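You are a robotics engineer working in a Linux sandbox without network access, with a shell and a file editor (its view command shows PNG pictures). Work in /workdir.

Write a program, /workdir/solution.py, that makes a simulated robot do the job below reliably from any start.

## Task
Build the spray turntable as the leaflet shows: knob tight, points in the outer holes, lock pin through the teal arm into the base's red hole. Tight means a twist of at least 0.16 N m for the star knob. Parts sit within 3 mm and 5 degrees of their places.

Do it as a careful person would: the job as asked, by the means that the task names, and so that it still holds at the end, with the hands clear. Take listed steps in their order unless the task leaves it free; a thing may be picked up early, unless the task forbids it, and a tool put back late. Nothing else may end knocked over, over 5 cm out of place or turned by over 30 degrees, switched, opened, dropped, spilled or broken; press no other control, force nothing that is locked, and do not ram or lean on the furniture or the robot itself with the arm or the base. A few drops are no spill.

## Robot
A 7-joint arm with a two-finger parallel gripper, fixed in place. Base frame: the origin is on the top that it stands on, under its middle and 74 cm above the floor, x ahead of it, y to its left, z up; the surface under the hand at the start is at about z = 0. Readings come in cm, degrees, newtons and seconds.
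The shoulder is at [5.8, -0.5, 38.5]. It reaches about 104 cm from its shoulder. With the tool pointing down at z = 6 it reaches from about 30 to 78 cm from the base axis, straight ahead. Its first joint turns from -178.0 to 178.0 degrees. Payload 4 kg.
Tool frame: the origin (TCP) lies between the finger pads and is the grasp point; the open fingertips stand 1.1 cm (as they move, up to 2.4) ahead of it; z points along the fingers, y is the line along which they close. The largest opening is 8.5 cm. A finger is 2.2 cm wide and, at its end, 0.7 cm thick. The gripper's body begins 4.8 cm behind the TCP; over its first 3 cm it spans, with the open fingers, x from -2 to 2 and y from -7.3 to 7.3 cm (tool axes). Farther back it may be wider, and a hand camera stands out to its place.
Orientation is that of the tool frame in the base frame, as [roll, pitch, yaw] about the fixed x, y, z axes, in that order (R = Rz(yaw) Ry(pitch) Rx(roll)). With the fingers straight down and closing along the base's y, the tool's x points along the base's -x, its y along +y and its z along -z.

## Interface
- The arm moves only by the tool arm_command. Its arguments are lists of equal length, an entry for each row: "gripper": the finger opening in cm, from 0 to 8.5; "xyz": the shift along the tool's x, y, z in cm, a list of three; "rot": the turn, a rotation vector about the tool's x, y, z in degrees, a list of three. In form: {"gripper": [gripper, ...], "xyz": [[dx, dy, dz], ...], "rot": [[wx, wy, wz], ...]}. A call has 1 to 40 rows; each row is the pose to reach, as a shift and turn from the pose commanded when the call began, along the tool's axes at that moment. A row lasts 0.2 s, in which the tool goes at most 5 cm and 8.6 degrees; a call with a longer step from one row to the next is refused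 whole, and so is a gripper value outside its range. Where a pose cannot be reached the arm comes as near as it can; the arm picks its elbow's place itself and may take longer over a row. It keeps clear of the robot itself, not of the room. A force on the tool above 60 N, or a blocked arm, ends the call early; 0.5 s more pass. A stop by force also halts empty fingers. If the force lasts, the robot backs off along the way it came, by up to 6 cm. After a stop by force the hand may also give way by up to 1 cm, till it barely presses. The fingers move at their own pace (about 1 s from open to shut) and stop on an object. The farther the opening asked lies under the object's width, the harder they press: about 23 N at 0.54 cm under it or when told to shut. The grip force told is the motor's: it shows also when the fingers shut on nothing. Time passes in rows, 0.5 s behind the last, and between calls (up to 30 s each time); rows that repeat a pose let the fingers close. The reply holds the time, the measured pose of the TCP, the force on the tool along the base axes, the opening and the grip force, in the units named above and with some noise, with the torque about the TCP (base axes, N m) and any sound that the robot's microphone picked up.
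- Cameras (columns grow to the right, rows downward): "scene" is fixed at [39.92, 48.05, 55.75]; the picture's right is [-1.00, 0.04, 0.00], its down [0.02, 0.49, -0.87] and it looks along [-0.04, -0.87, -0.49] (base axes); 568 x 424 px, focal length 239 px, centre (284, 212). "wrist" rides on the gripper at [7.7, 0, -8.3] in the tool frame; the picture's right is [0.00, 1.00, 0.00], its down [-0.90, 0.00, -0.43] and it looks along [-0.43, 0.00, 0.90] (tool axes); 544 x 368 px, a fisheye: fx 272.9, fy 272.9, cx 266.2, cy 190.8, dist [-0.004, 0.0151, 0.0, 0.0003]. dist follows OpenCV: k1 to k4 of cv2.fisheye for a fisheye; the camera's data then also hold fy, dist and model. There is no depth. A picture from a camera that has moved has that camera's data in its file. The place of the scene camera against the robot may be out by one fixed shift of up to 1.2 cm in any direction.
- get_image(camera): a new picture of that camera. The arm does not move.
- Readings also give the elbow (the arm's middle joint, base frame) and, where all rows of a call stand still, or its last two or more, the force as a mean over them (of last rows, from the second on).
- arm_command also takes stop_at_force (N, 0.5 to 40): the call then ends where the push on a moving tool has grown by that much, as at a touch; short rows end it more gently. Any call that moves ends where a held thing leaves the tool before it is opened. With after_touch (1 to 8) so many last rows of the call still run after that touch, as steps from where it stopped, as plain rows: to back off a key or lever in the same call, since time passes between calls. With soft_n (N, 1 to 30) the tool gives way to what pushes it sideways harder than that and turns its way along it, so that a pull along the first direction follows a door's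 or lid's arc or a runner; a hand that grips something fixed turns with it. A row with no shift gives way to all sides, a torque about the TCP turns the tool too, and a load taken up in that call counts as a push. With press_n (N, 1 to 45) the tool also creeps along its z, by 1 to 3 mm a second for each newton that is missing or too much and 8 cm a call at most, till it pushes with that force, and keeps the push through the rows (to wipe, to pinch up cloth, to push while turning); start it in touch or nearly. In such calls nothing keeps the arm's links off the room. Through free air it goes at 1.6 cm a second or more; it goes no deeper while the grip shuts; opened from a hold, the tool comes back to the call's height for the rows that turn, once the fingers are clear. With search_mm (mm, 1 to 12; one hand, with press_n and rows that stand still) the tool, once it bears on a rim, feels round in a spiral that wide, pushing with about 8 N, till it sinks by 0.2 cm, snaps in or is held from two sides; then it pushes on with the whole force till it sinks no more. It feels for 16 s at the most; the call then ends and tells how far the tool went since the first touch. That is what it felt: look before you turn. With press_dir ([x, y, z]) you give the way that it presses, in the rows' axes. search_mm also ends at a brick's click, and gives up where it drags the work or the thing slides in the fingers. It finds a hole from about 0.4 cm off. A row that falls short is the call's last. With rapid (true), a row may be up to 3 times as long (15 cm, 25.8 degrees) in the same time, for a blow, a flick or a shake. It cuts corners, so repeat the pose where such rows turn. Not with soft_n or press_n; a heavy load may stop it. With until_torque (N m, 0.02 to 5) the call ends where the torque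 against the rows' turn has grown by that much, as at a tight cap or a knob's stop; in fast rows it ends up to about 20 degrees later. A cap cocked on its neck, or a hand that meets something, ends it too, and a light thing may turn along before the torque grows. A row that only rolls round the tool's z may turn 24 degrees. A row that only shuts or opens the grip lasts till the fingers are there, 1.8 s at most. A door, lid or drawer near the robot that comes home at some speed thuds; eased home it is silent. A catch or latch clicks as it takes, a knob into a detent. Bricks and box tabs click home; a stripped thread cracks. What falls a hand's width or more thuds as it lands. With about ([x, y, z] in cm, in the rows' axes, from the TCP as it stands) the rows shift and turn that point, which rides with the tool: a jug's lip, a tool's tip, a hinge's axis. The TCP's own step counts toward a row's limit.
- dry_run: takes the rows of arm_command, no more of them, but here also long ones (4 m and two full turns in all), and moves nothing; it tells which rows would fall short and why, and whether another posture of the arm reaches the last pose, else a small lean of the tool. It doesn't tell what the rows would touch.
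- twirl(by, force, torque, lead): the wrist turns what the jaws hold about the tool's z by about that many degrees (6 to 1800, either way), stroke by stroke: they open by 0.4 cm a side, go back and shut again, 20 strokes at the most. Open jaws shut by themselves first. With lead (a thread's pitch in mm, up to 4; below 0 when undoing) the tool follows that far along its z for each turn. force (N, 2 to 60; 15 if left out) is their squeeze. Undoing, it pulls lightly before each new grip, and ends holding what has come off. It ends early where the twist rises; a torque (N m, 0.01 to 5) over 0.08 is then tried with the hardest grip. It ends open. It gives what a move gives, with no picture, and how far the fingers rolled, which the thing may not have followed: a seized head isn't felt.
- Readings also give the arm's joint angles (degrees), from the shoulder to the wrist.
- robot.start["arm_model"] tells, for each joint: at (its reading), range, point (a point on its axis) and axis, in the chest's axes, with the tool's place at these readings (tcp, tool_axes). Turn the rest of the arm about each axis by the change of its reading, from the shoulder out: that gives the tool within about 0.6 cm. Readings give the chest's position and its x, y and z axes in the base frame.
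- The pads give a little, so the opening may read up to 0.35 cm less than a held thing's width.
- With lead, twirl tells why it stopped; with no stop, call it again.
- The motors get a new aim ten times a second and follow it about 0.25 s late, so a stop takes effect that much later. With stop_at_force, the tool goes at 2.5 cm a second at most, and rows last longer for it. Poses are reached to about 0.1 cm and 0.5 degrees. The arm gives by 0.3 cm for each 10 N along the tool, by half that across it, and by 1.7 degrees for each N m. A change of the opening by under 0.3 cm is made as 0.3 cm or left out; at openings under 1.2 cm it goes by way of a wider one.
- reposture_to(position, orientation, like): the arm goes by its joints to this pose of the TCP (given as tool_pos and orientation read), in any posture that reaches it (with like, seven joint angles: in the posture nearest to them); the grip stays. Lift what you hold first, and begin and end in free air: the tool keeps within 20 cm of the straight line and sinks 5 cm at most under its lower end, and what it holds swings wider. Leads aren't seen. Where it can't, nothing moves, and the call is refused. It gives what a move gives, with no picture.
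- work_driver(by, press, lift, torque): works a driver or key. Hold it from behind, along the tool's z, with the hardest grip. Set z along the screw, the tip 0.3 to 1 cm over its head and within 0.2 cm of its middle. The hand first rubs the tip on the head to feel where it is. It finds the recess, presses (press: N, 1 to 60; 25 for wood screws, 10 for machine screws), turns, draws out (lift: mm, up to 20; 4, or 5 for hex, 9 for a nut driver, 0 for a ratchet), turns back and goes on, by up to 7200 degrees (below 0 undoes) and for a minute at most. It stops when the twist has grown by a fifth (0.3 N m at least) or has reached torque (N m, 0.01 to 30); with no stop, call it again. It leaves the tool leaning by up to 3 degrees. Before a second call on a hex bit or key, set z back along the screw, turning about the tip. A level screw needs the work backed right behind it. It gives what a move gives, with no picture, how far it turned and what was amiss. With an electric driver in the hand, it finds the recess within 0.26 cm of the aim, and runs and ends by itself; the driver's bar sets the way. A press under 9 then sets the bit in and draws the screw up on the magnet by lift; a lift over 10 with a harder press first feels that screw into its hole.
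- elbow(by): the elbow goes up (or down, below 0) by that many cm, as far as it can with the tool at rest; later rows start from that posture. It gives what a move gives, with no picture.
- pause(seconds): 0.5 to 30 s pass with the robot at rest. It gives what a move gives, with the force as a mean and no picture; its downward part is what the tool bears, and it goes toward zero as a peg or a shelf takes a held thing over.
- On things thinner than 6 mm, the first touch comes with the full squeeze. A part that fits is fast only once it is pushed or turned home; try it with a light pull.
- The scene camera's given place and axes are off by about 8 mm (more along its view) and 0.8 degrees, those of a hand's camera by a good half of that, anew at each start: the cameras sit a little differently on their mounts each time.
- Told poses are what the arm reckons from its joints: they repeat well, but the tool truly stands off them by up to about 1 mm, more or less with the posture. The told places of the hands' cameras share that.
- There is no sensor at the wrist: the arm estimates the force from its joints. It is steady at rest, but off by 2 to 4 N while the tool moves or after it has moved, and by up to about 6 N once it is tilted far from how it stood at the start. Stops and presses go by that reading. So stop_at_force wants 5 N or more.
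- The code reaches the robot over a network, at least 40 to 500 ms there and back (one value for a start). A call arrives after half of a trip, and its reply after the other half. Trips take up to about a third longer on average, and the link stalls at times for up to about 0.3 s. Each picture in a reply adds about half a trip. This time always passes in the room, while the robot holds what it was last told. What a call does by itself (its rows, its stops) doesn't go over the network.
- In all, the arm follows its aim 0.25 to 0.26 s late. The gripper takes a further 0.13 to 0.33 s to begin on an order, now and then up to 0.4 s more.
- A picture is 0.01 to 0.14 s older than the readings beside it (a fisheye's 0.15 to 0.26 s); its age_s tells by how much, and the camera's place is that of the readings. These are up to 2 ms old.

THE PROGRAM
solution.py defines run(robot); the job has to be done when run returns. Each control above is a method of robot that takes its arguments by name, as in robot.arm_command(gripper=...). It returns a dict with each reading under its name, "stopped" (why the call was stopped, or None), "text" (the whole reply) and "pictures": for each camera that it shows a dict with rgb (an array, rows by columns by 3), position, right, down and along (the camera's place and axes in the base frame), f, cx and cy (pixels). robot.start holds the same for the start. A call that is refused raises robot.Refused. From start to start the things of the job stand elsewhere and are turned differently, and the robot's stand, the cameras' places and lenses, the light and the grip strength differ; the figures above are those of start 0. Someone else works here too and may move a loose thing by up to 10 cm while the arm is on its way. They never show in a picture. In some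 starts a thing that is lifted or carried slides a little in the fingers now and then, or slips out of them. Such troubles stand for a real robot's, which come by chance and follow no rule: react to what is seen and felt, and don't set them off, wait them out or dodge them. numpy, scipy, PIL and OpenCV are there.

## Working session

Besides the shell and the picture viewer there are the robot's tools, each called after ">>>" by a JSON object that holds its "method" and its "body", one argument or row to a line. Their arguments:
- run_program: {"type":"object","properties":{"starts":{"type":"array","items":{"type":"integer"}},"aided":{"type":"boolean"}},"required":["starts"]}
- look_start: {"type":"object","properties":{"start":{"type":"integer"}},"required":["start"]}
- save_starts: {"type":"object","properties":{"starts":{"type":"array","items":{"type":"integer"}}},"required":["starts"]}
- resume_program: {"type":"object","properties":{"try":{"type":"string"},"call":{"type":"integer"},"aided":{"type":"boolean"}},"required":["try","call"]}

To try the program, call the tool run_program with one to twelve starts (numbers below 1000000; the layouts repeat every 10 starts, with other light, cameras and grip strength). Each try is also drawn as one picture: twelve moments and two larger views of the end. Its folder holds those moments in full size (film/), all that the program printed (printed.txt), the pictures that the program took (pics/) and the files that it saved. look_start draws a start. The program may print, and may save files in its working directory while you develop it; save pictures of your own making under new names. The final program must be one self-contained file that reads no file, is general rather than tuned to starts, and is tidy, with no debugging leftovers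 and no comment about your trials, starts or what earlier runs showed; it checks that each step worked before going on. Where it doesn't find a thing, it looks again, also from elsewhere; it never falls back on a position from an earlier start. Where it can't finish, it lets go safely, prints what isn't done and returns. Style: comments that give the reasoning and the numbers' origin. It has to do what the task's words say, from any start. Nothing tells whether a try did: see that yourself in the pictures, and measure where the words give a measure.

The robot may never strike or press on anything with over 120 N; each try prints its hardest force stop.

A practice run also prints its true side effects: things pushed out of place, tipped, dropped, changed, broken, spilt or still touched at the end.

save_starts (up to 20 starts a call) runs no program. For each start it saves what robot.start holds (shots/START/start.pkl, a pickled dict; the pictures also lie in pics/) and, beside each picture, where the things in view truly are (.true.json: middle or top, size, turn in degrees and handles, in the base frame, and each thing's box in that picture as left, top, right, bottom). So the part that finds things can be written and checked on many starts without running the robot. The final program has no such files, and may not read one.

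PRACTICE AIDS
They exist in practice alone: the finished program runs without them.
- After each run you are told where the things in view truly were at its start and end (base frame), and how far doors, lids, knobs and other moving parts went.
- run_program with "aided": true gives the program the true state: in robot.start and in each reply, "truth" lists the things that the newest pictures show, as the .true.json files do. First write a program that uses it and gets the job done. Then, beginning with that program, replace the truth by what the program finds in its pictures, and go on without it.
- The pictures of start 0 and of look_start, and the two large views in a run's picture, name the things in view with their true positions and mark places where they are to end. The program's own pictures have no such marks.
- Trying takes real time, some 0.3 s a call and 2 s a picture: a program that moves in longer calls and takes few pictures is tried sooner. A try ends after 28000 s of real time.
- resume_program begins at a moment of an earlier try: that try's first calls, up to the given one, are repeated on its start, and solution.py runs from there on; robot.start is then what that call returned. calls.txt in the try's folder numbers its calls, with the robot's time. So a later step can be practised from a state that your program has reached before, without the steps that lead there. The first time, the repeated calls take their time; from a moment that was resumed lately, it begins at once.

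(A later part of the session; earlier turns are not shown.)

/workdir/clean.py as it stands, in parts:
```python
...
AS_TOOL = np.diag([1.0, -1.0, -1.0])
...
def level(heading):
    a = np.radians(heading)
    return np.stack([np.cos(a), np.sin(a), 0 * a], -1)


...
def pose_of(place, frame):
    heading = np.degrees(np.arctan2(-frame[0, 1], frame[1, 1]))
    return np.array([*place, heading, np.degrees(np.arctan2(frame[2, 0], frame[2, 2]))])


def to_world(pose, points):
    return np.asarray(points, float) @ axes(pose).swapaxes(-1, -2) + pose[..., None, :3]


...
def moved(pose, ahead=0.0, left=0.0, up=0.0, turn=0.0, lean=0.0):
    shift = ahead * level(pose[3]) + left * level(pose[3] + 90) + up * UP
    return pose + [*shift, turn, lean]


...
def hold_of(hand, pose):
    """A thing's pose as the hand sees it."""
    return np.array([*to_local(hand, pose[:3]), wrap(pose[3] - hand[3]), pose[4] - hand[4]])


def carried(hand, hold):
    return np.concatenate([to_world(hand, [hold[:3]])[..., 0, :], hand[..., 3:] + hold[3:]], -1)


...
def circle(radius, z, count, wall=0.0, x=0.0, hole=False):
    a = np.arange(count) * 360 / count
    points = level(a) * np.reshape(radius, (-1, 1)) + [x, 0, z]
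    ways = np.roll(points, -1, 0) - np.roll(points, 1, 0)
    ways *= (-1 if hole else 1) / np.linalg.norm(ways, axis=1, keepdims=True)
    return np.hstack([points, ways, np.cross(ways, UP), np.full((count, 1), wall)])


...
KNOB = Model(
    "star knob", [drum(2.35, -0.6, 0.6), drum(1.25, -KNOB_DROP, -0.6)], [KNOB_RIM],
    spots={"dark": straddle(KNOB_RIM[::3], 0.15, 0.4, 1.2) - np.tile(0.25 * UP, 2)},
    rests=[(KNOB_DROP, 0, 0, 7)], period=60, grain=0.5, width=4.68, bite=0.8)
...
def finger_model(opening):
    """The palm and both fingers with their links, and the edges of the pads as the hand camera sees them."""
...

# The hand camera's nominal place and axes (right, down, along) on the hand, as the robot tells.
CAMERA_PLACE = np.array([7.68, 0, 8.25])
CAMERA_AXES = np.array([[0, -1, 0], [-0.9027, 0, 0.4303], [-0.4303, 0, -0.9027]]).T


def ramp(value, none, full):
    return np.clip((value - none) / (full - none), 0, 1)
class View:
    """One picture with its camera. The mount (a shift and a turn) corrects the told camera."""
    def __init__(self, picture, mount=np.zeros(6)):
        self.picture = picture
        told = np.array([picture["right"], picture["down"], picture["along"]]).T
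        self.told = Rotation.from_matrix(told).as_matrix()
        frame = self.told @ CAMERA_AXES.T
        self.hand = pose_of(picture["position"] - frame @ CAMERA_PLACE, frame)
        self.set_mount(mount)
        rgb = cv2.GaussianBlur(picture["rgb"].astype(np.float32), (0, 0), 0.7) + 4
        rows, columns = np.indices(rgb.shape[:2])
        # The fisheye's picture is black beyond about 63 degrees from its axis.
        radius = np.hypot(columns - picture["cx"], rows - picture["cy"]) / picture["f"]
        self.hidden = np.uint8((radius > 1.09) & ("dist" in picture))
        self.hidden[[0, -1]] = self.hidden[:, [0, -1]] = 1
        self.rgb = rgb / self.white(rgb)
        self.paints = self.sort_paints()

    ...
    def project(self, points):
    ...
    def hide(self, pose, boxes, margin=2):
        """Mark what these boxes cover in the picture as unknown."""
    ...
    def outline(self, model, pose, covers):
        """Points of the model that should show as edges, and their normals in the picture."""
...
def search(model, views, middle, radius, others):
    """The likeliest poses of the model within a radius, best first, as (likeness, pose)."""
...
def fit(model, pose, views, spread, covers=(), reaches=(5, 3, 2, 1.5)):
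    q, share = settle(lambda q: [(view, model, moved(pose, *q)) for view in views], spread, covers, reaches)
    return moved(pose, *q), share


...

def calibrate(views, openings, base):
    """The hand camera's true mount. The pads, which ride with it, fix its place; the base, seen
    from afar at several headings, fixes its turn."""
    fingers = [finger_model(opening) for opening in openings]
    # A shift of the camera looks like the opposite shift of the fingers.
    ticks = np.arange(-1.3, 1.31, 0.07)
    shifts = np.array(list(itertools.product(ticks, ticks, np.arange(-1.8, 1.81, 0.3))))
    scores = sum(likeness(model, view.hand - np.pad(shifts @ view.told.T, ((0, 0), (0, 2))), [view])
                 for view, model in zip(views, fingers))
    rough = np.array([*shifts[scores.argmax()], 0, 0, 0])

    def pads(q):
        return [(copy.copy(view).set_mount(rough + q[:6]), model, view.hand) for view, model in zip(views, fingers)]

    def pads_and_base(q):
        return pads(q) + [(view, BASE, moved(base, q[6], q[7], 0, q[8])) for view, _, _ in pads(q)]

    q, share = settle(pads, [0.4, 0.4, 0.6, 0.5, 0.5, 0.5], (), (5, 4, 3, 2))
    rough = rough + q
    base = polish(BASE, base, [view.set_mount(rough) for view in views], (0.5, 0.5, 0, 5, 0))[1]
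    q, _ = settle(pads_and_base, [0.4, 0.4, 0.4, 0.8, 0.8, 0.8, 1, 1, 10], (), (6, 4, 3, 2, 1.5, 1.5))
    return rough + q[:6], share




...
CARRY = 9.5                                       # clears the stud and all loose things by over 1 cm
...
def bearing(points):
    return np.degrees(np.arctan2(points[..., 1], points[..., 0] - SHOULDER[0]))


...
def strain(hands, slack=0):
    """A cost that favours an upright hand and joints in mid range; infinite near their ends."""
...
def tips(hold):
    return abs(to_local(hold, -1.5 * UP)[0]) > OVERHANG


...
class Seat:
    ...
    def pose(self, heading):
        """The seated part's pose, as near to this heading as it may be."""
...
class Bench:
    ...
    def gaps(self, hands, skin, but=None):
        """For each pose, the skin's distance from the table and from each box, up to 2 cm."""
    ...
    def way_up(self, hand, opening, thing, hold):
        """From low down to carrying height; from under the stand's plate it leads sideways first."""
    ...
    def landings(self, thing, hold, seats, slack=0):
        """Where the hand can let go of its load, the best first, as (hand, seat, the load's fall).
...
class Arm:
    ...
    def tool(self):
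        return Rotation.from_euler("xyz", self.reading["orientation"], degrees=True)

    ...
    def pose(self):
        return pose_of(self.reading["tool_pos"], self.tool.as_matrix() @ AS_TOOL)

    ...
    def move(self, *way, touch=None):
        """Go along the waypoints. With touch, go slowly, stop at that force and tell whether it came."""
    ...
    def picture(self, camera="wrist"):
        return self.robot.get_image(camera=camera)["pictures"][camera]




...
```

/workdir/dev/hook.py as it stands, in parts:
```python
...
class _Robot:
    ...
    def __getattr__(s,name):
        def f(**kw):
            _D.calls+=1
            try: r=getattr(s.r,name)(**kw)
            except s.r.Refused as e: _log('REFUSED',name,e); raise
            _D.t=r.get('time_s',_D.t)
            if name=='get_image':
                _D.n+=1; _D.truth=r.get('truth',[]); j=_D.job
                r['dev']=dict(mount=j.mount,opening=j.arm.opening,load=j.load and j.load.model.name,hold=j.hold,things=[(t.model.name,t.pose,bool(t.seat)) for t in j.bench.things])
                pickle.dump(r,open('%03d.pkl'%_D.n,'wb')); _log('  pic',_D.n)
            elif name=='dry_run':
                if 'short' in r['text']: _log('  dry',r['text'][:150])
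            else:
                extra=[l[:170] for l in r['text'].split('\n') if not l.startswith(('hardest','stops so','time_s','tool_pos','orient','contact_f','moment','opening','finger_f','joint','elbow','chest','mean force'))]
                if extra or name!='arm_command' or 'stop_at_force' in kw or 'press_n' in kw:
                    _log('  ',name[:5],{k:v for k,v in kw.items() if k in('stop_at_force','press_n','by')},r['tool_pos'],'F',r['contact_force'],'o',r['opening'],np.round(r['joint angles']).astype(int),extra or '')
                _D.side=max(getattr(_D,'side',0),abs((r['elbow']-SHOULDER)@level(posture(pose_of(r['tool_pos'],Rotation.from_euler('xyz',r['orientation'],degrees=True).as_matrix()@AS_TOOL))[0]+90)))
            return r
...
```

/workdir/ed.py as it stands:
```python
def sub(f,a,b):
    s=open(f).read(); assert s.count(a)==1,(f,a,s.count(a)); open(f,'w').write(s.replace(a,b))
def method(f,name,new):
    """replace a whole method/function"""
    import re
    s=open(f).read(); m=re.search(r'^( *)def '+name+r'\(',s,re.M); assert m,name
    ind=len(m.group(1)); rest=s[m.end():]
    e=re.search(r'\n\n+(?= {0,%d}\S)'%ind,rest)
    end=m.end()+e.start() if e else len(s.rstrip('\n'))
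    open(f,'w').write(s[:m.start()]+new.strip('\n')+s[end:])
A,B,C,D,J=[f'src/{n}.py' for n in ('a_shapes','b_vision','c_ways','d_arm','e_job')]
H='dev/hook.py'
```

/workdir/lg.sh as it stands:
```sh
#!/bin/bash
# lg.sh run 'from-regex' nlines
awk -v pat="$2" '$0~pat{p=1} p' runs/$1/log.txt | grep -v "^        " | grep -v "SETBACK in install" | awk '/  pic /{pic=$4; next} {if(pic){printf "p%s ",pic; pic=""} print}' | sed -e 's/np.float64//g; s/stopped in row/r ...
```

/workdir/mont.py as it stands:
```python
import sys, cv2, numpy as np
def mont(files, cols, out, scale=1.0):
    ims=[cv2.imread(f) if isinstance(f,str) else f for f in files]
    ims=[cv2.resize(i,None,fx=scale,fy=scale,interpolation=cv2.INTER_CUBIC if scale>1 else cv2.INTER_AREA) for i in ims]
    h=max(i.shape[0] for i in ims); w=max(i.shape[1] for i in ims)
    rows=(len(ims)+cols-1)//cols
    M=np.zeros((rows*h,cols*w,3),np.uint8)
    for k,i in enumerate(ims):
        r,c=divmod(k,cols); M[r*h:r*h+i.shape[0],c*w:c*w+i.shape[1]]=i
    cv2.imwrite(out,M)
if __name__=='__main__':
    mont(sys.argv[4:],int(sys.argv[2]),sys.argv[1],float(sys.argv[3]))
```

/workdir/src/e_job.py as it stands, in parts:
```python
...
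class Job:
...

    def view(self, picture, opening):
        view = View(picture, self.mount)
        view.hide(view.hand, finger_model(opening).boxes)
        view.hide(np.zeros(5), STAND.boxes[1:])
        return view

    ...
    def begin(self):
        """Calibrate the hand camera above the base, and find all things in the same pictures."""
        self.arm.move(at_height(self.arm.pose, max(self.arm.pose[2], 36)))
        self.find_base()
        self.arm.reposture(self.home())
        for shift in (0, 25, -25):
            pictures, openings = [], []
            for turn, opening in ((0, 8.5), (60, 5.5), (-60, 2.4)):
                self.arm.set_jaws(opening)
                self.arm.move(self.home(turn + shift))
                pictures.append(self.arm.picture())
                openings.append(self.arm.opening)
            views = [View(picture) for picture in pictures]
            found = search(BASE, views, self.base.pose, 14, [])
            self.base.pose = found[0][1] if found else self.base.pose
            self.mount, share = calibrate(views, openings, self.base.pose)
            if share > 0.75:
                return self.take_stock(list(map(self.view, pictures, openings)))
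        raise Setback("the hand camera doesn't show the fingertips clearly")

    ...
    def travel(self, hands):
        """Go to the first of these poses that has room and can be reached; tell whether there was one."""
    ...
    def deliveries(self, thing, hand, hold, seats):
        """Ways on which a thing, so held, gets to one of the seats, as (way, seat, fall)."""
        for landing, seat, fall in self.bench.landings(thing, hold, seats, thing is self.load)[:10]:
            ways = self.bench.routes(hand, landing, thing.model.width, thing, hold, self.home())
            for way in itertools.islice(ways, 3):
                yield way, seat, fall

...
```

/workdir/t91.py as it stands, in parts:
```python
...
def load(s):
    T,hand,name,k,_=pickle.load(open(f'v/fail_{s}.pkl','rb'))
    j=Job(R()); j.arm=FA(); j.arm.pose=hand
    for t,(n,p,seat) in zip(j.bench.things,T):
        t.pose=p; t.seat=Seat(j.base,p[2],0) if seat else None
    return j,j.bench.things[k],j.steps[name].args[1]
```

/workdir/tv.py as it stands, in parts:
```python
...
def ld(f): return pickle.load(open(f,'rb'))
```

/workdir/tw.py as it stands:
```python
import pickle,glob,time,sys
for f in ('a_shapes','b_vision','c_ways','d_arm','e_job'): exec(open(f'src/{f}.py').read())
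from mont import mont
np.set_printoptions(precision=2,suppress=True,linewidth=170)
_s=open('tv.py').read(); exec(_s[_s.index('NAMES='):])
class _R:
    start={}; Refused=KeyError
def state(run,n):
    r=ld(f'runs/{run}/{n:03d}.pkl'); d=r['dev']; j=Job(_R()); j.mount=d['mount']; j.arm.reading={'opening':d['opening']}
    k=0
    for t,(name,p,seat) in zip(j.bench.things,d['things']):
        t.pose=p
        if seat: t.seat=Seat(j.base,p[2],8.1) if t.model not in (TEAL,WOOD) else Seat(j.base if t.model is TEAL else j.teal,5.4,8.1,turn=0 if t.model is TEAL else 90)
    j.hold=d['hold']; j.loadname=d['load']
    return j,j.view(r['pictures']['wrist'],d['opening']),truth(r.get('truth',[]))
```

```bash
cd /workdir && cat > t102.py <<'E'
exec(open('tw.py').read())
np.set_printoptions(precision=3,suppress=True)
for s in [301,303,231,302,64,308,309,62]+list(range(6)):
    r=pickle.load(open(f'shots/{s}/start.pkl','rb')); p=r['pictures']['wrist']
    Rm=Rotation.from_euler('xyz',r['orientation'],degrees=True).as_matrix()@AS_TOOL
    print(s,Rm.T@(np.array(p['position'])-r['tool_pos']),(Rm.T@np.array([p['right'],p['down'],p['along']]).T-CAMERA_AXES).round(3).ravel(),p['f'],p['cx'],p['cy'],r['tool_pos'],r['chest position'])
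print(r.keys())
E
python t102.py
```

```text
301 [7.516 0.027 7.933] [-0.001 -0.     0.     0.     0.     0.002 -0.001 -0.    -0.   ] 272.9 266.2 190.8 [48.4, 15.79, 31.99] [-0.01, 0.01, 38.49]
303 [7.6  0.01 8.01] [ 0.003 -0.     0.     0.    -0.002 -0.002  0.001 -0.    -0.   ] 272.9 266.2 190.8 [45.44, 29.8, 35.97] [0.01, 0.0, 38.48]
231 [ 7.67 -0.02  8.08] [ 0.     0.     0.     0.    -0.001  0.    -0.001 -0.     0.   ] 272.9 266.2 190.8 [53.96, 6.5, 29.93] [0.0, 0.0, 38.48]
302 [ 7.73  -0.019  8.27 ] [-0.001  0.    -0.    -0.     0.001  0.001 -0.     0.     0.   ] 272.9 266.2 190.8 [39.7, 37.09, 31.75] [0.02, -0.0, 38.48]
64 [7.66 0.01 8.24] [ 0.001  0.     0.     0.    -0.002  0.001 -0.002  0.     0.   ] 272.9 266.2 190.8 [47.33, 6.68, 34.4] [-0.01, 0.01, 38.47]
308 [7.69  0.003 8.26 ] [-0.    -0.001  0.001 -0.     0.002 -0.003  0.003 -0.001 -0.001] 272.9 266.2 190.8 [46.38, -17.45, 36.9] [0.01, 0.01, 38.49]
309 [7.64 0.03 8.26] [-0.001 -0.     0.001  0.     0.001  0.001 -0.001 -0.001 -0.   ] 272.9 266.2 190.8 [47.54, -28.99, 28.19] [0.0, 0.0, 38.47]
62 [ 7.72  -0.017  8.27 ] [-0. -0.  0. -0.  0.  0. -0. -0. -0.] 272.9 266.2 190.8 [26.02, 37.9, 37.21] [0.0, 0.01, 38.48]
0 [ 7.63 -0.04  8.24] [-0.  0.  0.  0.  0.  0. -0.  0.  0.] 272.9 266.2 190.8 [44.98, -30.46, 36.97] [-0.01, -0.02, 38.49]
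1 [7.62  0.006 8.28 ] [ 0.001 -0.     0.001 -0.    -0.001 -0.    -0.    -0.001 -0.   ] 272.9 266.2 190.8 [0.3, 46.04, 31.6] [-0.0, -0.01, 38.49]
2 [ 7.7  -0.03  8.21] [ 0.    -0.     0.001  0.     0.    -0.001  0.001 -0.001 -0.   ] 272.9 266.2 190.8 [38.33, 35.34, 34.19] [0.01, 0.0, 38.5]
3 [7.65 0.03 8.25] [ 0.001  0.     0.     0.    -0.001  0.    -0.     0.     0.   ] 272.9 266.2 190.8 [36.38, -22.69, 31.15] [0.01, -0.01, 38.48]
4 [ 7.686 -0.02   8.243] [ 0.    -0.     0.001  0.     0.001 -0.003  0.003 -0.001 -0.   ] 272.9 266.2 190.8 [54.11, 5.4, 27.34] [-0.0, -0.01, 38.47]
5 [7.71  0.032 8.26 ] [-0.001  0.    -0.001  0.     0.     0.002 -0.002  0.001  0.   ] 272.9 266.2 190.8 [48.23, 24.03, 30.22] [-0.01, -0.0, 38.48]
dict_keys(['stopped', 'text', 'time_s', 'tool_pos', 'orientation', 'contact_force', 'moment', 'opening', 'finger_force', 'joint angles', 'elbow', 'chest position', 'chest axes', 'pictures', 'arm_model'])
```

```bash
cd /workdir && cp clean.py solution.py; cat >> solution.py <<'E'

def run(robot):
    arm=Arm(robot); np.set_printoptions(precision=3,suppress=True)
    def show(p):
        Rm=arm.tool.as_matrix()@AS_TOOL
        print(Rm.T@(np.array(p['position'])-arm.reading['tool_pos']), View(p).hand-arm.pose, p['position'])
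    show(robot.start['pictures']['wrist'])
    h=arm.pose; h[2]=38
    for k in range(5):
        arm.move(moved(h,turn=10*(k//2),lean=5*(k//2))); show(arm.picture())
E
```

```text
(no output)
```

>>> {"method": "run_program", "body": {
  "starts": [301,0],
  "aided": true
}}

```text
start 301: the program ran to its end; ended at 11 s after 11 calls; force stops 0; side effects: none; picture: runs/040_start301/film.png
truly, at the start (base frame, cm): turntable base middle [35.0, 30.0, 4.1], turned 147.0 degrees; bearing race middle [66.2, 47.7, 1.8], turned -169.0 degrees; roller cage middle [67.6, 40.6, 1.9], turned -169.0 degrees; bearing race middle [58.4, 46.2, 1.8], turned -169.0 degrees; lower cross arm middle [67.6, 27.1, 0.9], turned 171.0 degrees; upper cross arm middle [5.0, 26.5, 0.9], turned -180.0 degrees; nylon washer middle [59.7, 39.1, 1.8], turned -169.0 degrees; lock pin middle [-1.8, 34.8, 4.4], turned 173.0 degrees; painting point middle [17.6, 42.9, 2.8], turned 73.0 degrees; painting point middle [9.2, 33.6, 3.7], turned 173.0 degrees; painting point middle [4.4, 40.1, 3.7], turned 173.0 degrees; painting point middle [3.7, 34.2, 3.7], turned 173.0 degrees; star knob middle [-1.1, 40.8, 3.8], turned 173.0 degrees; leaflet middle [41.4, 2.3, 13.3], turned 172.0 degrees; bearing board middle [63.0, 43.4, 0.8], turned -169.0 degrees
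truly, at the end (base frame, cm): turntable base middle [35.0, 30.0, 4.1], turned 147.0 degrees; bearing race middle [66.2, 47.7, 1.8], turned -169.0 degrees; roller cage middle [67.6, 40.6, 1.9], turned -169.0 degrees; bearing race middle [58.4, 46.2, 1.8], turned -169.0 degrees; lower cross arm middle [67.6, 27.1, 0.9], turned 171.0 degrees; upper cross arm middle [5.0, 26.5, 0.9], turned -180.0 degrees; nylon washer middle [59.7, 39.1, 1.8], turned -169.0 degrees; lock pin middle [-1.8, 34.8, 4.4], turned 173.0 degrees; painting point middle [17.6, 42.9, 2.8], turned 73.0 degrees; painting point middle [9.2, 33.6, 3.7], turned 173.0 degrees; painting point middle [4.4, 40.1, 3.7], turned 173.0 degrees; painting point middle [3.7, 34.2, 3.7], turned 173.0 degrees; star knob middle [-1.1, 40.8, 3.8], turned 173.0 degrees; leaflet middle [41.4, 2.3, 13.3], turned 172.0 degrees
[7.516 0.027 7.933] [ 0.163 -0.046 -0.318 -0.066  0.01 ] [40.87 15.75 39.91]
[7.516 0.017 7.933] [ 0.165 -0.033 -0.316 -0.053 -0.002] [40.86 15.71 45.9 ]
[7.496 0.027 7.943] [ 0.181 -0.044 -0.31  -0.06   0.026] [40.91 15.8  45.92]
[7.52  0.027 7.94 ] [ 0.135 -0.009 -0.324 -0.028  0.015] [41.69 14.52 46.55]
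[7.517 0.009 7.973] [ 0.134  0.005 -0.294  0.01   0.033] [41.7  14.55 46.6 ]
[7.558 0.034 7.939] [ 0.079 -0.018 -0.326  0.003 -0.007] [42.73 13.71 47.09]

start 0: the program ran to its end; ended at 11 s after 10 calls; force stops 0; side effects: none; picture: runs/040_start0/film.png
truly, at the start (base frame, cm): turntable base middle [51.9, -11.7, 4.1], turned -46.0 degrees; bearing race middle [80.2, -18.6, 1.8], turned 170.0 degrees; roller cage middle [78.9, -25.7, 1.9], turned 170.0 degrees; bearing race middle [72.3, -17.1, 1.8], turned 170.0 degrees; lower cross arm middle [63.8, -45.0, 0.9], turned 131.0 degrees; upper cross arm middle [22.6, 0.9, 0.9], turned 132.0 degrees; nylon washer middle [71.0, -24.2, 1.8], turned 170.0 degrees; lock pin middle [35.2, 8.0, 4.4], turned 150.0 degrees; painting point middle [47.8, 7.6, 3.7], turned 150.0 degrees; painting point middle [44.8, 2.4, 3.7], turned 150.0 degrees; painting point middle [43.0, 10.4, 3.7], turned 150.0 degrees; painting point middle [40.0, 5.2, 3.7], turned 150.0 degrees; star knob middle [38.2, 13.1, 3.8], turned 150.0 degrees; leaflet middle [26.7, -35.9, 13.3], turned 123.0 degrees
truly, at the end (base frame, cm): turntable base middle [51.9, -11.7, 4.1], turned -46.0 degrees; bearing race middle [80.2, -18.6, 1.8], turned 170.0 degrees; roller cage middle [78.9, -25.7, 1.9], turned 170.0 degrees; bearing race middle [72.3, -17.1, 1.8], turned 170.0 degrees; lower cross arm middle [63.8, -45.0, 0.9], turned 131.0 degrees; upper cross arm middle [22.6, 0.9, 0.9], turned 132.0 degrees; nylon washer middle [71.0, -24.2, 1.8], turned 170.0 degrees; lock pin middle [35.2, 8.0, 4.4], turned 150.0 degrees; painting point middle [47.8, 7.6, 3.7], turned 150.0 degrees; painting point middle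 [44.8, 2.4, 3.7], turned 150.0 degrees; painting point middle [43.0, 10.4, 3.7], turned 150.0 degrees; painting point middle [40.0, 5.2, 3.7], turned 150.0 degrees; star knob middle [38.2, 13.1, 3.8], turned 150.0 degrees; leaflet middle [26.7, -35.9, 13.3], turned 123.0 degrees
[ 7.63 -0.04  8.24] [  0.05    0.036  -0.01  359.983  -0.   ] [ 37.35 -30.42  45.21]
[ 7.69 -0.01  8.23] [ -0.009   0.007  -0.019 359.999  -0.005] [ 37.31 -30.39  46.25]
[ 7.68 -0.03  8.27] [  0.001   0.027   0.021 359.998  -0.005] [ 37.31 -30.48  46.26]
[ 7.65  -0.027  8.243] [ 0.028  0.027 -0.007 -0.021 -0.022] [ 38.17 -31.71  46.84]
[ 7.615 -0.034  8.272] [0.054 0.043 0.011 0.051 0.039] [ 38.2  -31.6   46.87]
[ 7.616 -0.004  8.243] [ 0.057  0.028 -0.017 -0.04  -0.008] [ 39.27 -32.42  47.47]
```

```bash
cd /workdir && cat > t103.py <<'E'
exec(open('tw.py').read()); import re
D=[]
for run in [f'038_start30{k}' for k in (0,2,4,5,6,7,8)]+['033_start221','033_start213','033_start214','036_start230','036_start237']:
    L=open(f'runs/{run}/log.txt').read().split('\n'); last=None
    for l in L:
        m=re.match(r' *\d+ c(\d+) +(arm_c|elbow|repos|twirl) (\{.*?\}) (\[.*?\])',l)
        if m: last=(int(m[1]),m[2],np.array(eval(m[4])),'force on' in l)
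        m=re.match(r' *\d+ c(\d+) +pic (\d+)',l)
        if m and last and last[0]==int(m[1])-1:
            p=ld(f'runs/{run}/{int(m[2]):03d}.pkl')['pictures']['wrist']
            D.append((run,last[1],last[3],View(p).hand[:3]-last[2]))
for k in set(d[1:3] for d in D):
    E=np.array([d[3] for d in D if d[1:3]==k]); print(k,len(E),E.mean(0),E.std(0),np.abs(E).max(0))
E
python t103.py; grep -n "CAMERA_PLACE\|CAMERA_AXES\|View(\|picture(" src/*.py
```

```text
('arm_c', False) 26 [ 0.    0.01 -0.01] [0.02 0.03 0.02] [0.05 0.06 0.05]
('elbow', False) 40 [-0.01  0.01 -0.01] [0.03 0.03 0.02] [0.06 0.06 0.07]
src/b_vision.py:5:CAMERA_PLACE = np.array([7.68, 0, 8.25])
src/b_vision.py:6:CAMERA_AXES = np.array([[0, -1, 0], [-0.9027, 0, 0.4303], [-0.4303, 0, -0.9027]]).T
src/b_vision.py:20:        frame = self.told @ CAMERA_AXES.T
src/b_vision.py:21:        self.hand = pose_of(picture["position"] - frame @ CAMERA_PLACE, frame)
src/d_arm.py:99:    def picture(self, camera="wrist"):
src/e_job.py:70:        view = View(picture, self.mount)
src/e_job.py:77:        view = self.view(self.arm.picture(), self.arm.opening)
src/e_job.py:89:                     for pair in search(BASE, [View(picture)], (30, 0), 70, self.bench.known())]
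src/e_job.py:96:                pictures = [self.arm.picture("scene"), self.arm.picture()]
src/e_job.py:109:                pictures.append(self.arm.picture())
src/e_job.py:111:            views = [View(picture) for picture in pictures]
```

```bash
cd /workdir && python - <<'E'
from ed import *
sub(B,'''# The hand camera's nominal place and axes (right, down, along) on the hand, as the robot tells.
CAMERA_PLACE = np.array([7.68, 0, 8.25])
CAMERA_AXES = np.array([[0, -1, 0], [-0.9027, 0, 0.4303], [-0.4303, 0, -0.9027]]).T


''','')
sub(B,'''        self.picture = picture
''','''        self.picture, self.hand = picture, picture.get("hand")
''')
sub(B,'''        frame = self.told @ CAMERA_AXES.T
        self.hand = pose_of(picture["position"] - frame @ CAMERA_PLACE, frame)
''','')
sub(B,'def calibrate(views, openings, base):','def calibrate(views, base):')
sub(B,'[finger_model(opening) for opening in openings]','[finger_model(view.picture["opening"]) for view in views]')
sub(D,'''        return self.robot.get_image(camera=camera)["pictures"][camera]''','''        """A picture, with the hand's pose and opening at that time."""
        return {**self.robot.get_image(camera=camera)["pictures"][camera], "hand": self.pose, "opening": self.opening}''')
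sub(J,'''    def view(self, picture, opening):
        view = View(picture, self.mount)
        view.hide(view.hand, finger_model(opening).boxes)''','''    def view(self, picture):
        view = View(picture, self.mount)
        view.hide(view.hand, finger_model(picture["opening"]).boxes)''')
sub(J,'self.view(self.arm.picture(), self.arm.opening)','self.view(self.arm.picture())')
sub(J,'pictures, openings = [], []','pictures = []')
sub(J,'''                openings.append(self.arm.opening)
''','')
sub(J,'calibrate(views, openings, self.base.pose)','calibrate(views, self.base.pose)')
sub(J,'list(map(self.view, pictures, openings))','list(map(self.view, pictures))')
sub(H,"r['dev']=dict(mount=j.mount,","r['dev']=dict(hand=j.arm.pose,grasp=j.grasp,mount=j.mount,")
sub('tw.py',"    return j,j.view(r['pictures']['wrist'],d['opening'])","""    p=r['pictures']['wrist']; p['opening']=d['opening']; j.grasp=d.get('grasp')
    fr=Rotation.from_matrix(np.array([p['right'],p['down'],p['along']]).T).as_matrix()@np.array([[0, -1, 0], [-0.9027, 0, 0.4303], [-0.4303, 0, -0.9027]])
    p['hand']=d.get('hand',pose_of(p['position']-fr@[7.68,0,8.25],fr))
    return j,j.view(p)""")
E
cat > t104.py <<'E'
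exec(open('tw.py').read()); import re,os
def knobpics(run):
    out=[]
    for f in sorted(glob.glob(f'runs/{run}/[0-9][0-9][0-9].pkl')):
        n=int(f[-7:-4])
        if 35<n<75:
            d=ld(f)['dev']
            if d['load']=='star knob': out.append(n)
    return out
if __name__=='__main__':
  ims=[]
  for run in sys.argv[1:]:
    n=knobpics(run)[0]; j,v,tr=state(run,n); pose=carried(v.hand,j.hold)
    p,sh=fit(KNOB,pose,[v],(0.15,0.1,0.08,0,1.5)); p2,sh2=fit(KNOB,pose,[v],(0.15,0.1,0.08,6,1.5))
    print(run,n,j.hold,j.arm.opening,'fit',hold_of(v.hand,p),sh,'turn',hold_of(v.hand,p2),sh2)
    pts,nm=v.outline(KNOB,pose,()); uv=v.project(to_world(pose,pts)); K=4
    im=cv2.resize(np.uint8((v.picture['rgb'][...,::-1]/255.)**0.7*255),None,fx=K,fy=K,interpolation=cv2.INTER_CUBIC)
    for a in uv: cv2.circle(im,tuple(np.int32((a+0.5)*K)),2,(0,0,255),-1)
    c=np.int32(uv.mean(0)*K); ims.append(im[c[1]-250:c[1]+250,c[0]-270:c[0]+270])
  mont(ims,3,'v/a.png',1)
E
OMP_NUM_THREADS=1 python t104.py 038_start309 033_start202 021_start62 022_start61 038_start304 038_start302
```

```text
038_start309 45 [-0.03  0.   -1.41  0.    0.2 ] 4.67 fit [-0.05 -0.02 -1.43  0.    1.13] 0.49019607843137253 turn [-0.04  0.   -1.46  6.08  0.45] 1.0
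033_start202 41 [-0.29  0.   -1.36 -0.   -9.9 ] 4.51 fit [-0.27  0.02 -1.39  0.   -9.94] 0.3125 turn [ -0.31  -0.    -1.38 -14.37  -9.47] 0.9423076923076923
021_start62 39 [ -0.27  -0.    -1.39   0.   -10.1 ] 4.65 fit [ -0.23  -0.01  -1.41   0.   -10.4 ] 0.6078431372549019 turn [-0.3  -0.01 -1.41  6.34 -9.59] 0.9811320754716981
022_start61 49 [-0.01 -0.   -1.43 -0.   -0.2 ] 4.67 fit [-0.05 -0.05 -1.44  0.   -0.43] 0.5490196078431373 turn [-0.09 -0.01 -1.44  5.88  0.47] 1.0
038_start304 38 [-0.12  0.   -1.42 -0.   -5.  ] 4.67 fit [-0.11  0.01 -1.47  0.   -4.3 ] 1.0 turn [-0.11  0.   -1.47  0.13 -4.32] 1.0
038_start302 46 [ -0.25  -0.    -1.45  -0.   -10.2 ] 4.67 fit [-0.28 -0.01 -1.49  0.   -9.18] 0.9230769230769231 turn [-0.28 -0.01 -1.49 -0.01 -9.2 ] 0.9230769230769231
```

View /workdir/v/a.png

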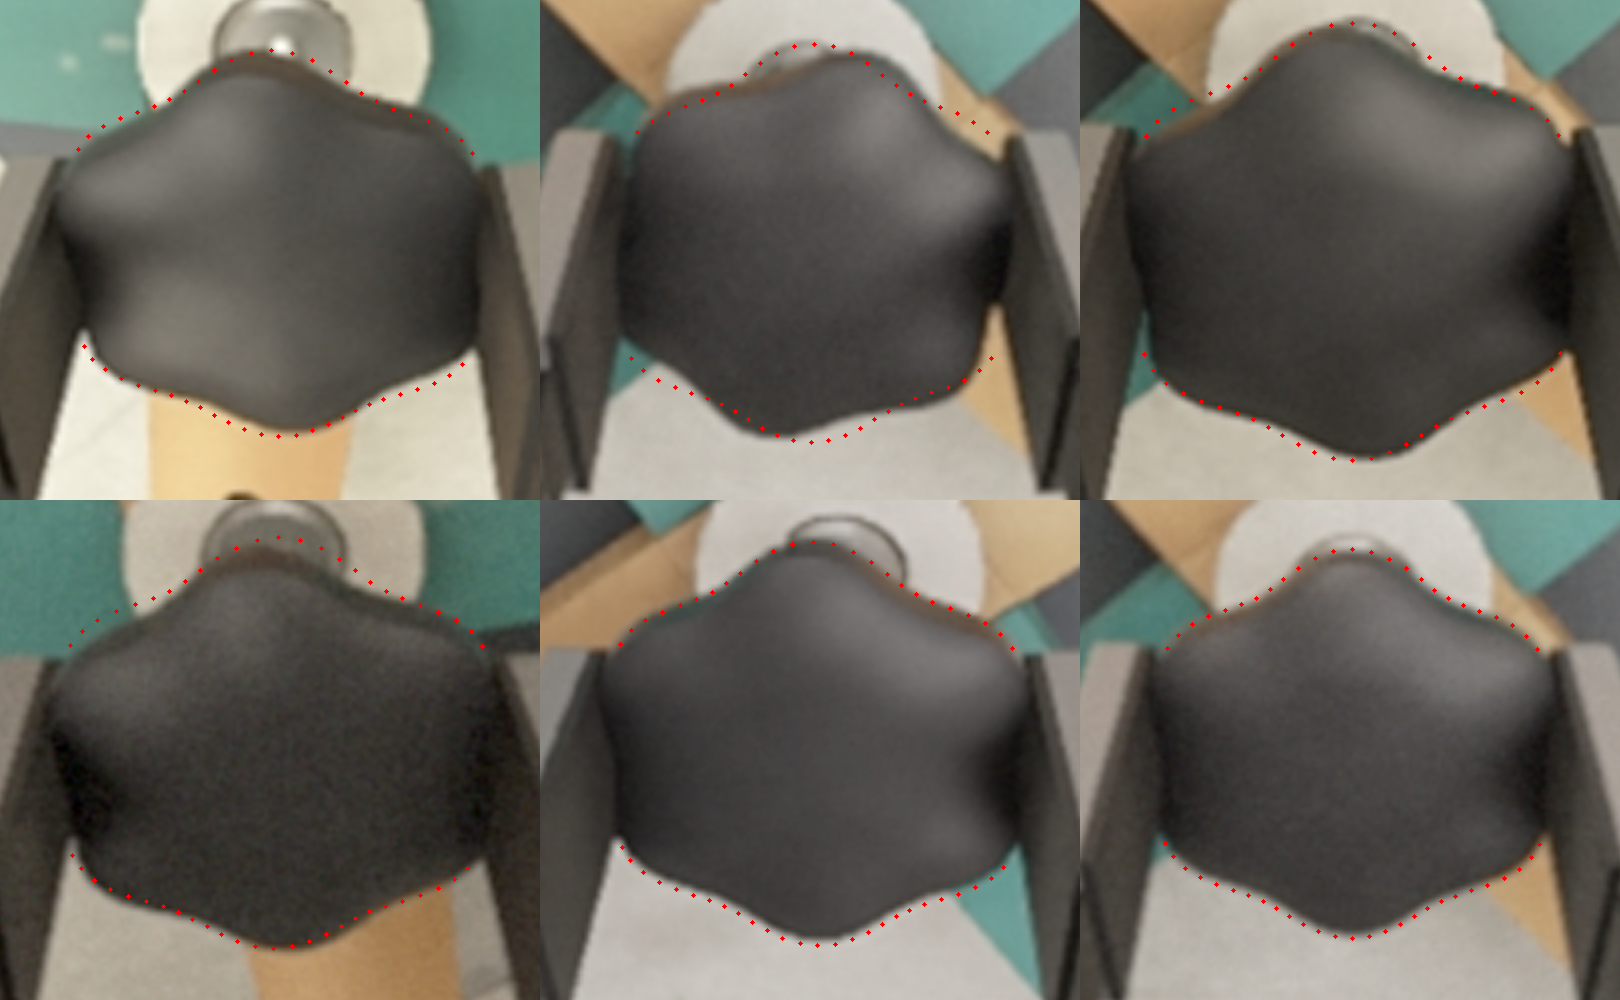

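```bash
cd /workdir && ./lg.sh 038_start301 'teal arm elbow' 400 200 | grep -v -e " dry " -e " elbow {" | sed -n '5,50p'; python - <<'E'
import pickle,cv2,numpy as np,glob
def im(run,n): return pickle.load(open(f'/workdir/runs/{run}/{n:03d}.pkl','rb'))['pictures']['wrist']['rgb'][...,::-1]
print(len(glob.glob('/workdir/runs/038_start301/*.pkl')))
cv2.imwrite('/workdir/v/a.png',np.vstack([np.hstack([im('038_start301',n) for n in ns]) for ns in ((70,75,76),(77,78,79),(80,81,82))]))
E
```

```text
 478 c328 plan wooden arm hand [ -8.18 28. 2.69 -11.93 30. ] hold [ 5.61 0. -5.3 0. -30. ] n8 
 478 c355 plan wooden arm hand [-11.03 26.43 2.75 0.07 20. ] hold [ 6.13 0. -4.2 0. -20. ] n8 
 478 c363 plan wooden arm hand [-10.68 27.89 2.46 168.07 -0. ] hold [-7. 0. -1.56 0. 0. ] n7 
 478 c365 plan wooden arm hand [ 14.23 26.46 2.92 180.07 5. ] hold [ 8.85 0. -2.8 0. -5. ] n6 
 478 c365 berths wooden arm [array([ 6.9 , 25.45, 0.9 , 0.07, 0. ]), array([ 7.17, 26.45, 0.9 , 0.07, 0. ])] (68s)
 478 c367 plan wooden arm hand [ 14.23 26.46 2.92 180.07 5. ] hold [ 8.85 0. -2.8 0. -5. ] n6 
p71 573 c373 spot wooden arm 0.37 [ 5.12 26.49 0.53 180.13 -0.32] 
p72 575 c375 spot wooden arm 0.03 [ 5.11 26.48 0.55 180.12 -0.19] 
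 580 c377 arm_c {'stop_at_force': 10} [14.09, 26.51, 2.55] F [-0.7, 2.0, 0.4] o 5.35 [ 68 52 0 136 35 -8 78] 
 582 c378 pick [ 8.89 0. -2.75 0. -4.79] o4.0 
p73 584 c381 measure_hold s0.88 [ 8.96 -0.01 -2.58 -0.07 -5.71] [ 6.9 25.34 0.96 -179.85 -0.65] 
 584 c381 track 
p74 585 c383 measure_hold s0.87 [ 8.96 -0. -2.58 -0.02 -5.72] [ 7.06 25.44 0.75 -179.75 -0.03] 
 585 c383 track 
 588 c385 arm_c {'stop_at_force': 7} [16.02, 25.43, 2.7] F [-1.9, 1.7, 1.9] o 4.0 [ 62 52 -1 136 38 -7 80] 
 588 c385 insert True [-0.06 -0.03 0.13 -0.31 -0.02] hand [ 16.08 25.46 2.57 180.09 5.72] 
 588 c385 straighten True [ 7.06 25.44 0.75 -179.75 -0.03] 
 593 c390 plan wooden arm hand [ 13.94 25.44 2.85 179.76 9.98] hold [ 6.67 0. -3.02 0. -10. ] n6 
p75 598 c393 spot wooden arm 0.48 [ 6.98 25.46 0.56 179.69 -0.06] 
p76 600 c395 spot wooden arm 0.01 [ 7. 25.46 0.56 179.7 -0.06] 
 605 c397 arm_c {'stop_at_force': 10} [14.05, 25.43, 2.41] F [-1.2, 1.7, 1.0] o 5.33 [ 54 54 -11 136 -4 -4 123] 
 607 c398 pick [ 6.65 0. -3.03 0. -9.76] o4.0 (72s)
p77 620 c407 measure_hold s0.12 [ 6.71 0.13 -3.04 0.21 -11.21] [39.94 34.89 32.86 46. -1.17] 
p78 625 c411 measure_hold s0.15 [ 6.77 -0.02 -3.09 -0.07 -10.02] [ 33.14 36.61 32.84 105.49 -0.2 ] 
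p79 632 c415 measure_hold s0.18 [ 6.58 0.05 -3.02 -0.06 -9.36] [ 41.74 28.19 32.84 -14.1 0.81] 
 632 c415 SETBACK in take_stock the base is not where it was
 637 c419 SETBACK in put_back there is no room to set the wooden arm down
p80 647 c427 measure_hold s0.00 [ 6.73 0.08 -3.03 1.08 -9.51] [32.99 40.81 32.91 22.18 0.63] 
p81 652 c431 measure_hold s0.17 [ 6.63 -0.11 -3.02 -0.51 -9.49] [27.76 45.03 32.81 80.58 0.2 ] 
p82 659 c435 measure_hold s0.00 [ 6.41 -0.03 -2.93 -0.47 -8.54] [ 31.62 33.89 32.91 -39.89 1.55] 
 659 c435 SETBACK in take_stock the base is not where it was
 664 c439 SETBACK in put_back there is no room to set the wooden arm down
p83 674 c447 measure_hold s0.21 [ 6.45 -0.03 -2.97 -0.6 -8.93] [37.38 36.13 32.84 69.89 1.13] 
p84 680 c451 measure_hold s0.20 [ 6.61 0.06 -3.02 0.11 -9.48] [ 30.53 34.94 32.84 130.93 0.37] 
p85 687 c455 measure_hold s0.20 [ 6.4 -0.02 -2.94 -0.21 -8.66] [41.67 31. 32.89 10.46 1.19] 
 687 c455 SETBACK in take_stock the base is not where it was
 692 c459 SETBACK in put_back there is no room to set the wooden arm down
p86 700 c466 measure_hold s0.00 [ 6.65 0. -3.03 0. -9.76] [31.37 43.12 32.87 45.62 0.32] 
p87 705 c470 measure_hold s0.23 [ 6.76 -0.04 -3.05 0.31 -9.88] [ 24.63 45.04 32.88 105.94 0.16] 
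p88 712 c474 measure_hold s0.10 [ 6.5 -0.01 -3.08 -0.26 -9.45] [ 33.17 36.44 32.72 -14.55 0.36] 
 712 c474 SETBACK in take_stock the base is not where it was
 717 c478 SETBACK in put_back there is no room to set the wooden arm down
 717 c478 SETBACK in persist wooden arm failed 9 times
 720 c482 SETBACK in put_back there is no room to set the wooden arm down
88
```

View /workdir/v/a.png

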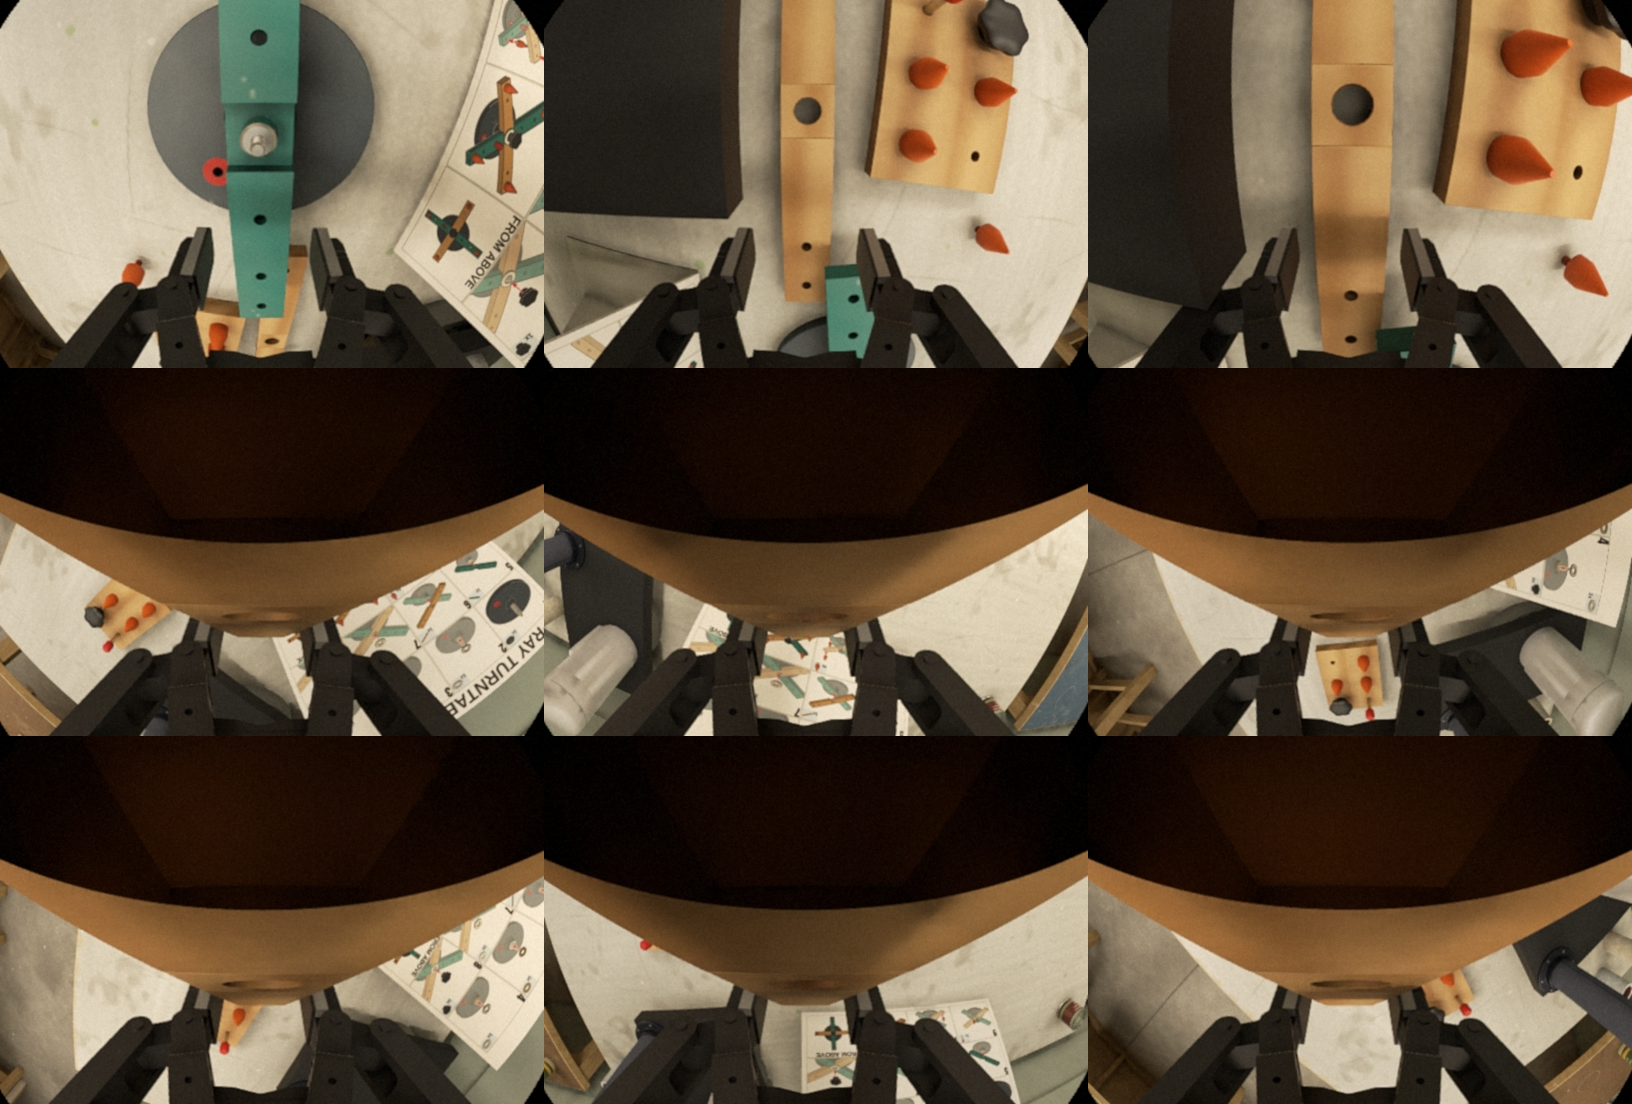

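```bash
cd /workdir && grep -l "with this grip" runs/0[23]*/printed.txt; grep -l "no room" runs/0[123]*/printed.txt; cat > t105.py <<'E'
exec(open('tw.py').read())
class FA:
    jaws=0
    def reaches(s,w): return True
    def move(s,*w,**k): print('move',w[-1]); s.pose=w[-1]
j,v,_=state('038_start301',76); j.arm=FA(); j.arm.pose=np.array([14.05,25.43,2.41,179.7,9.7]); j.wood.pose=np.array([7,25.46,0.56,179.7,-0.06])
hold=np.array([6.65,0,-3.03,0,-9.76]); j.load=j.wood; j.hold=hold
seats=j.steps['wooden arm'].args[1]
print(j.teal.pose,len(j.bench.landings(j.wood,hold,seats,True)),tips(hold),j.bench.way_up(j.arm.pose,4,j.wood,hold))
print(len(list(j.deliveries(j.wood,j.arm.pose,hold,seats))))
h=j.arm.pose+[0,0,.34,0,0]; print(j.bench.way_up(h,4,j.wood,hold),len(list(j.deliveries(j.wood,h,hold,seats))))
j,v,_=state('038_start301',80); j.arm=FA(); j.arm.pose=v.hand; j.load=j.wood
skin=j.skin()
spots = [j.base.pose[:3] + distance * level(side) for distance in (16, 24, 32) for side in range(0, 360, 30)]
hands = np.array([[*spot, bearing(spot) + turn, 0] for spot in spots for turn in (0, 45, -45, 90, -90)])
hands[:, 2] -= skin[:, 2].min()
free = (j.bench.gaps(hands, skin, j.load)[:, 1:].min(1) > 1.5) & np.isfinite(strain(hands))
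print(free.sum(),hands[free][:5]); print(j.travel(moved(hand, up=CARRY) for hand in hands[free]))
E
OMP_NUM_THREADS=1 python t105.py; sed -n '/c415 SETBACK in take/,/c419 SETBACK/p' runs/038_start301/log.txt | cut -c1-250
```

```text
runs/029_start134/printed.txt
runs/038_start301/printed.txt
runs/015_start51/printed.txt
runs/038_start301/printed.txt
[35.19 29.93  5.4   4.12  0.  ] 6 False None
0
None 0
0 []
False
 632 c415 SETBACK in take_stock the base is not where it was
 637 c419 SETBACK in put_back there is no room to set the wooden arm down
```

```bash
cd /workdir && python - <<'E'
import glob,re,collections,numpy as np
D=collections.defaultdict(list)
for f in glob.glob('runs/0[23]*/log.txt'):
    name=None
    for l in open(f):
        m=re.search(r' plan (.*?) hand',l)
        if m: name=m[1]
        m=re.search(r'measure_hold s([\d.]+)',l)
        if m and name: D[name].append((float(m[1]),f[5:-8]))
for k,v in D.items():
    v.sort(); s=np.array([x[0] for x in v]); print(k,len(s),np.percentile(s,[1,5,50]),[x for x in v if x[0]<0.55 and '301' not in x[1]][:14])
E
```

```text
bearing race 233 [0.65 0.67 0.77] []
roller cage 117 [0.6516 0.724  0.85  ] []
teal arm 202 [0.73  0.77  0.915] []
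wooden arm 242 [0.041  0.4055 0.95  ] [(0.4, '031_start200'), (0.51, '031_start209')]
nylon washer 116 [0.7115 0.7375 0.83  ] []
star knob 120 [0.3385 0.58   0.99  ] [(0.3, '033_start202'), (0.31, '033_start202'), (0.46, '021_start62'), (0.49, '038_start309')]
lock pin 184 [0.3166 0.59   0.86  ] [(0.3, '031_start202'), (0.3, '031_start202'), (0.32, '031_start202'), (0.5, '033_start219'), (0.53, '031_start202')]
painting point 416 [0.89 0.96 1.  ] []
```

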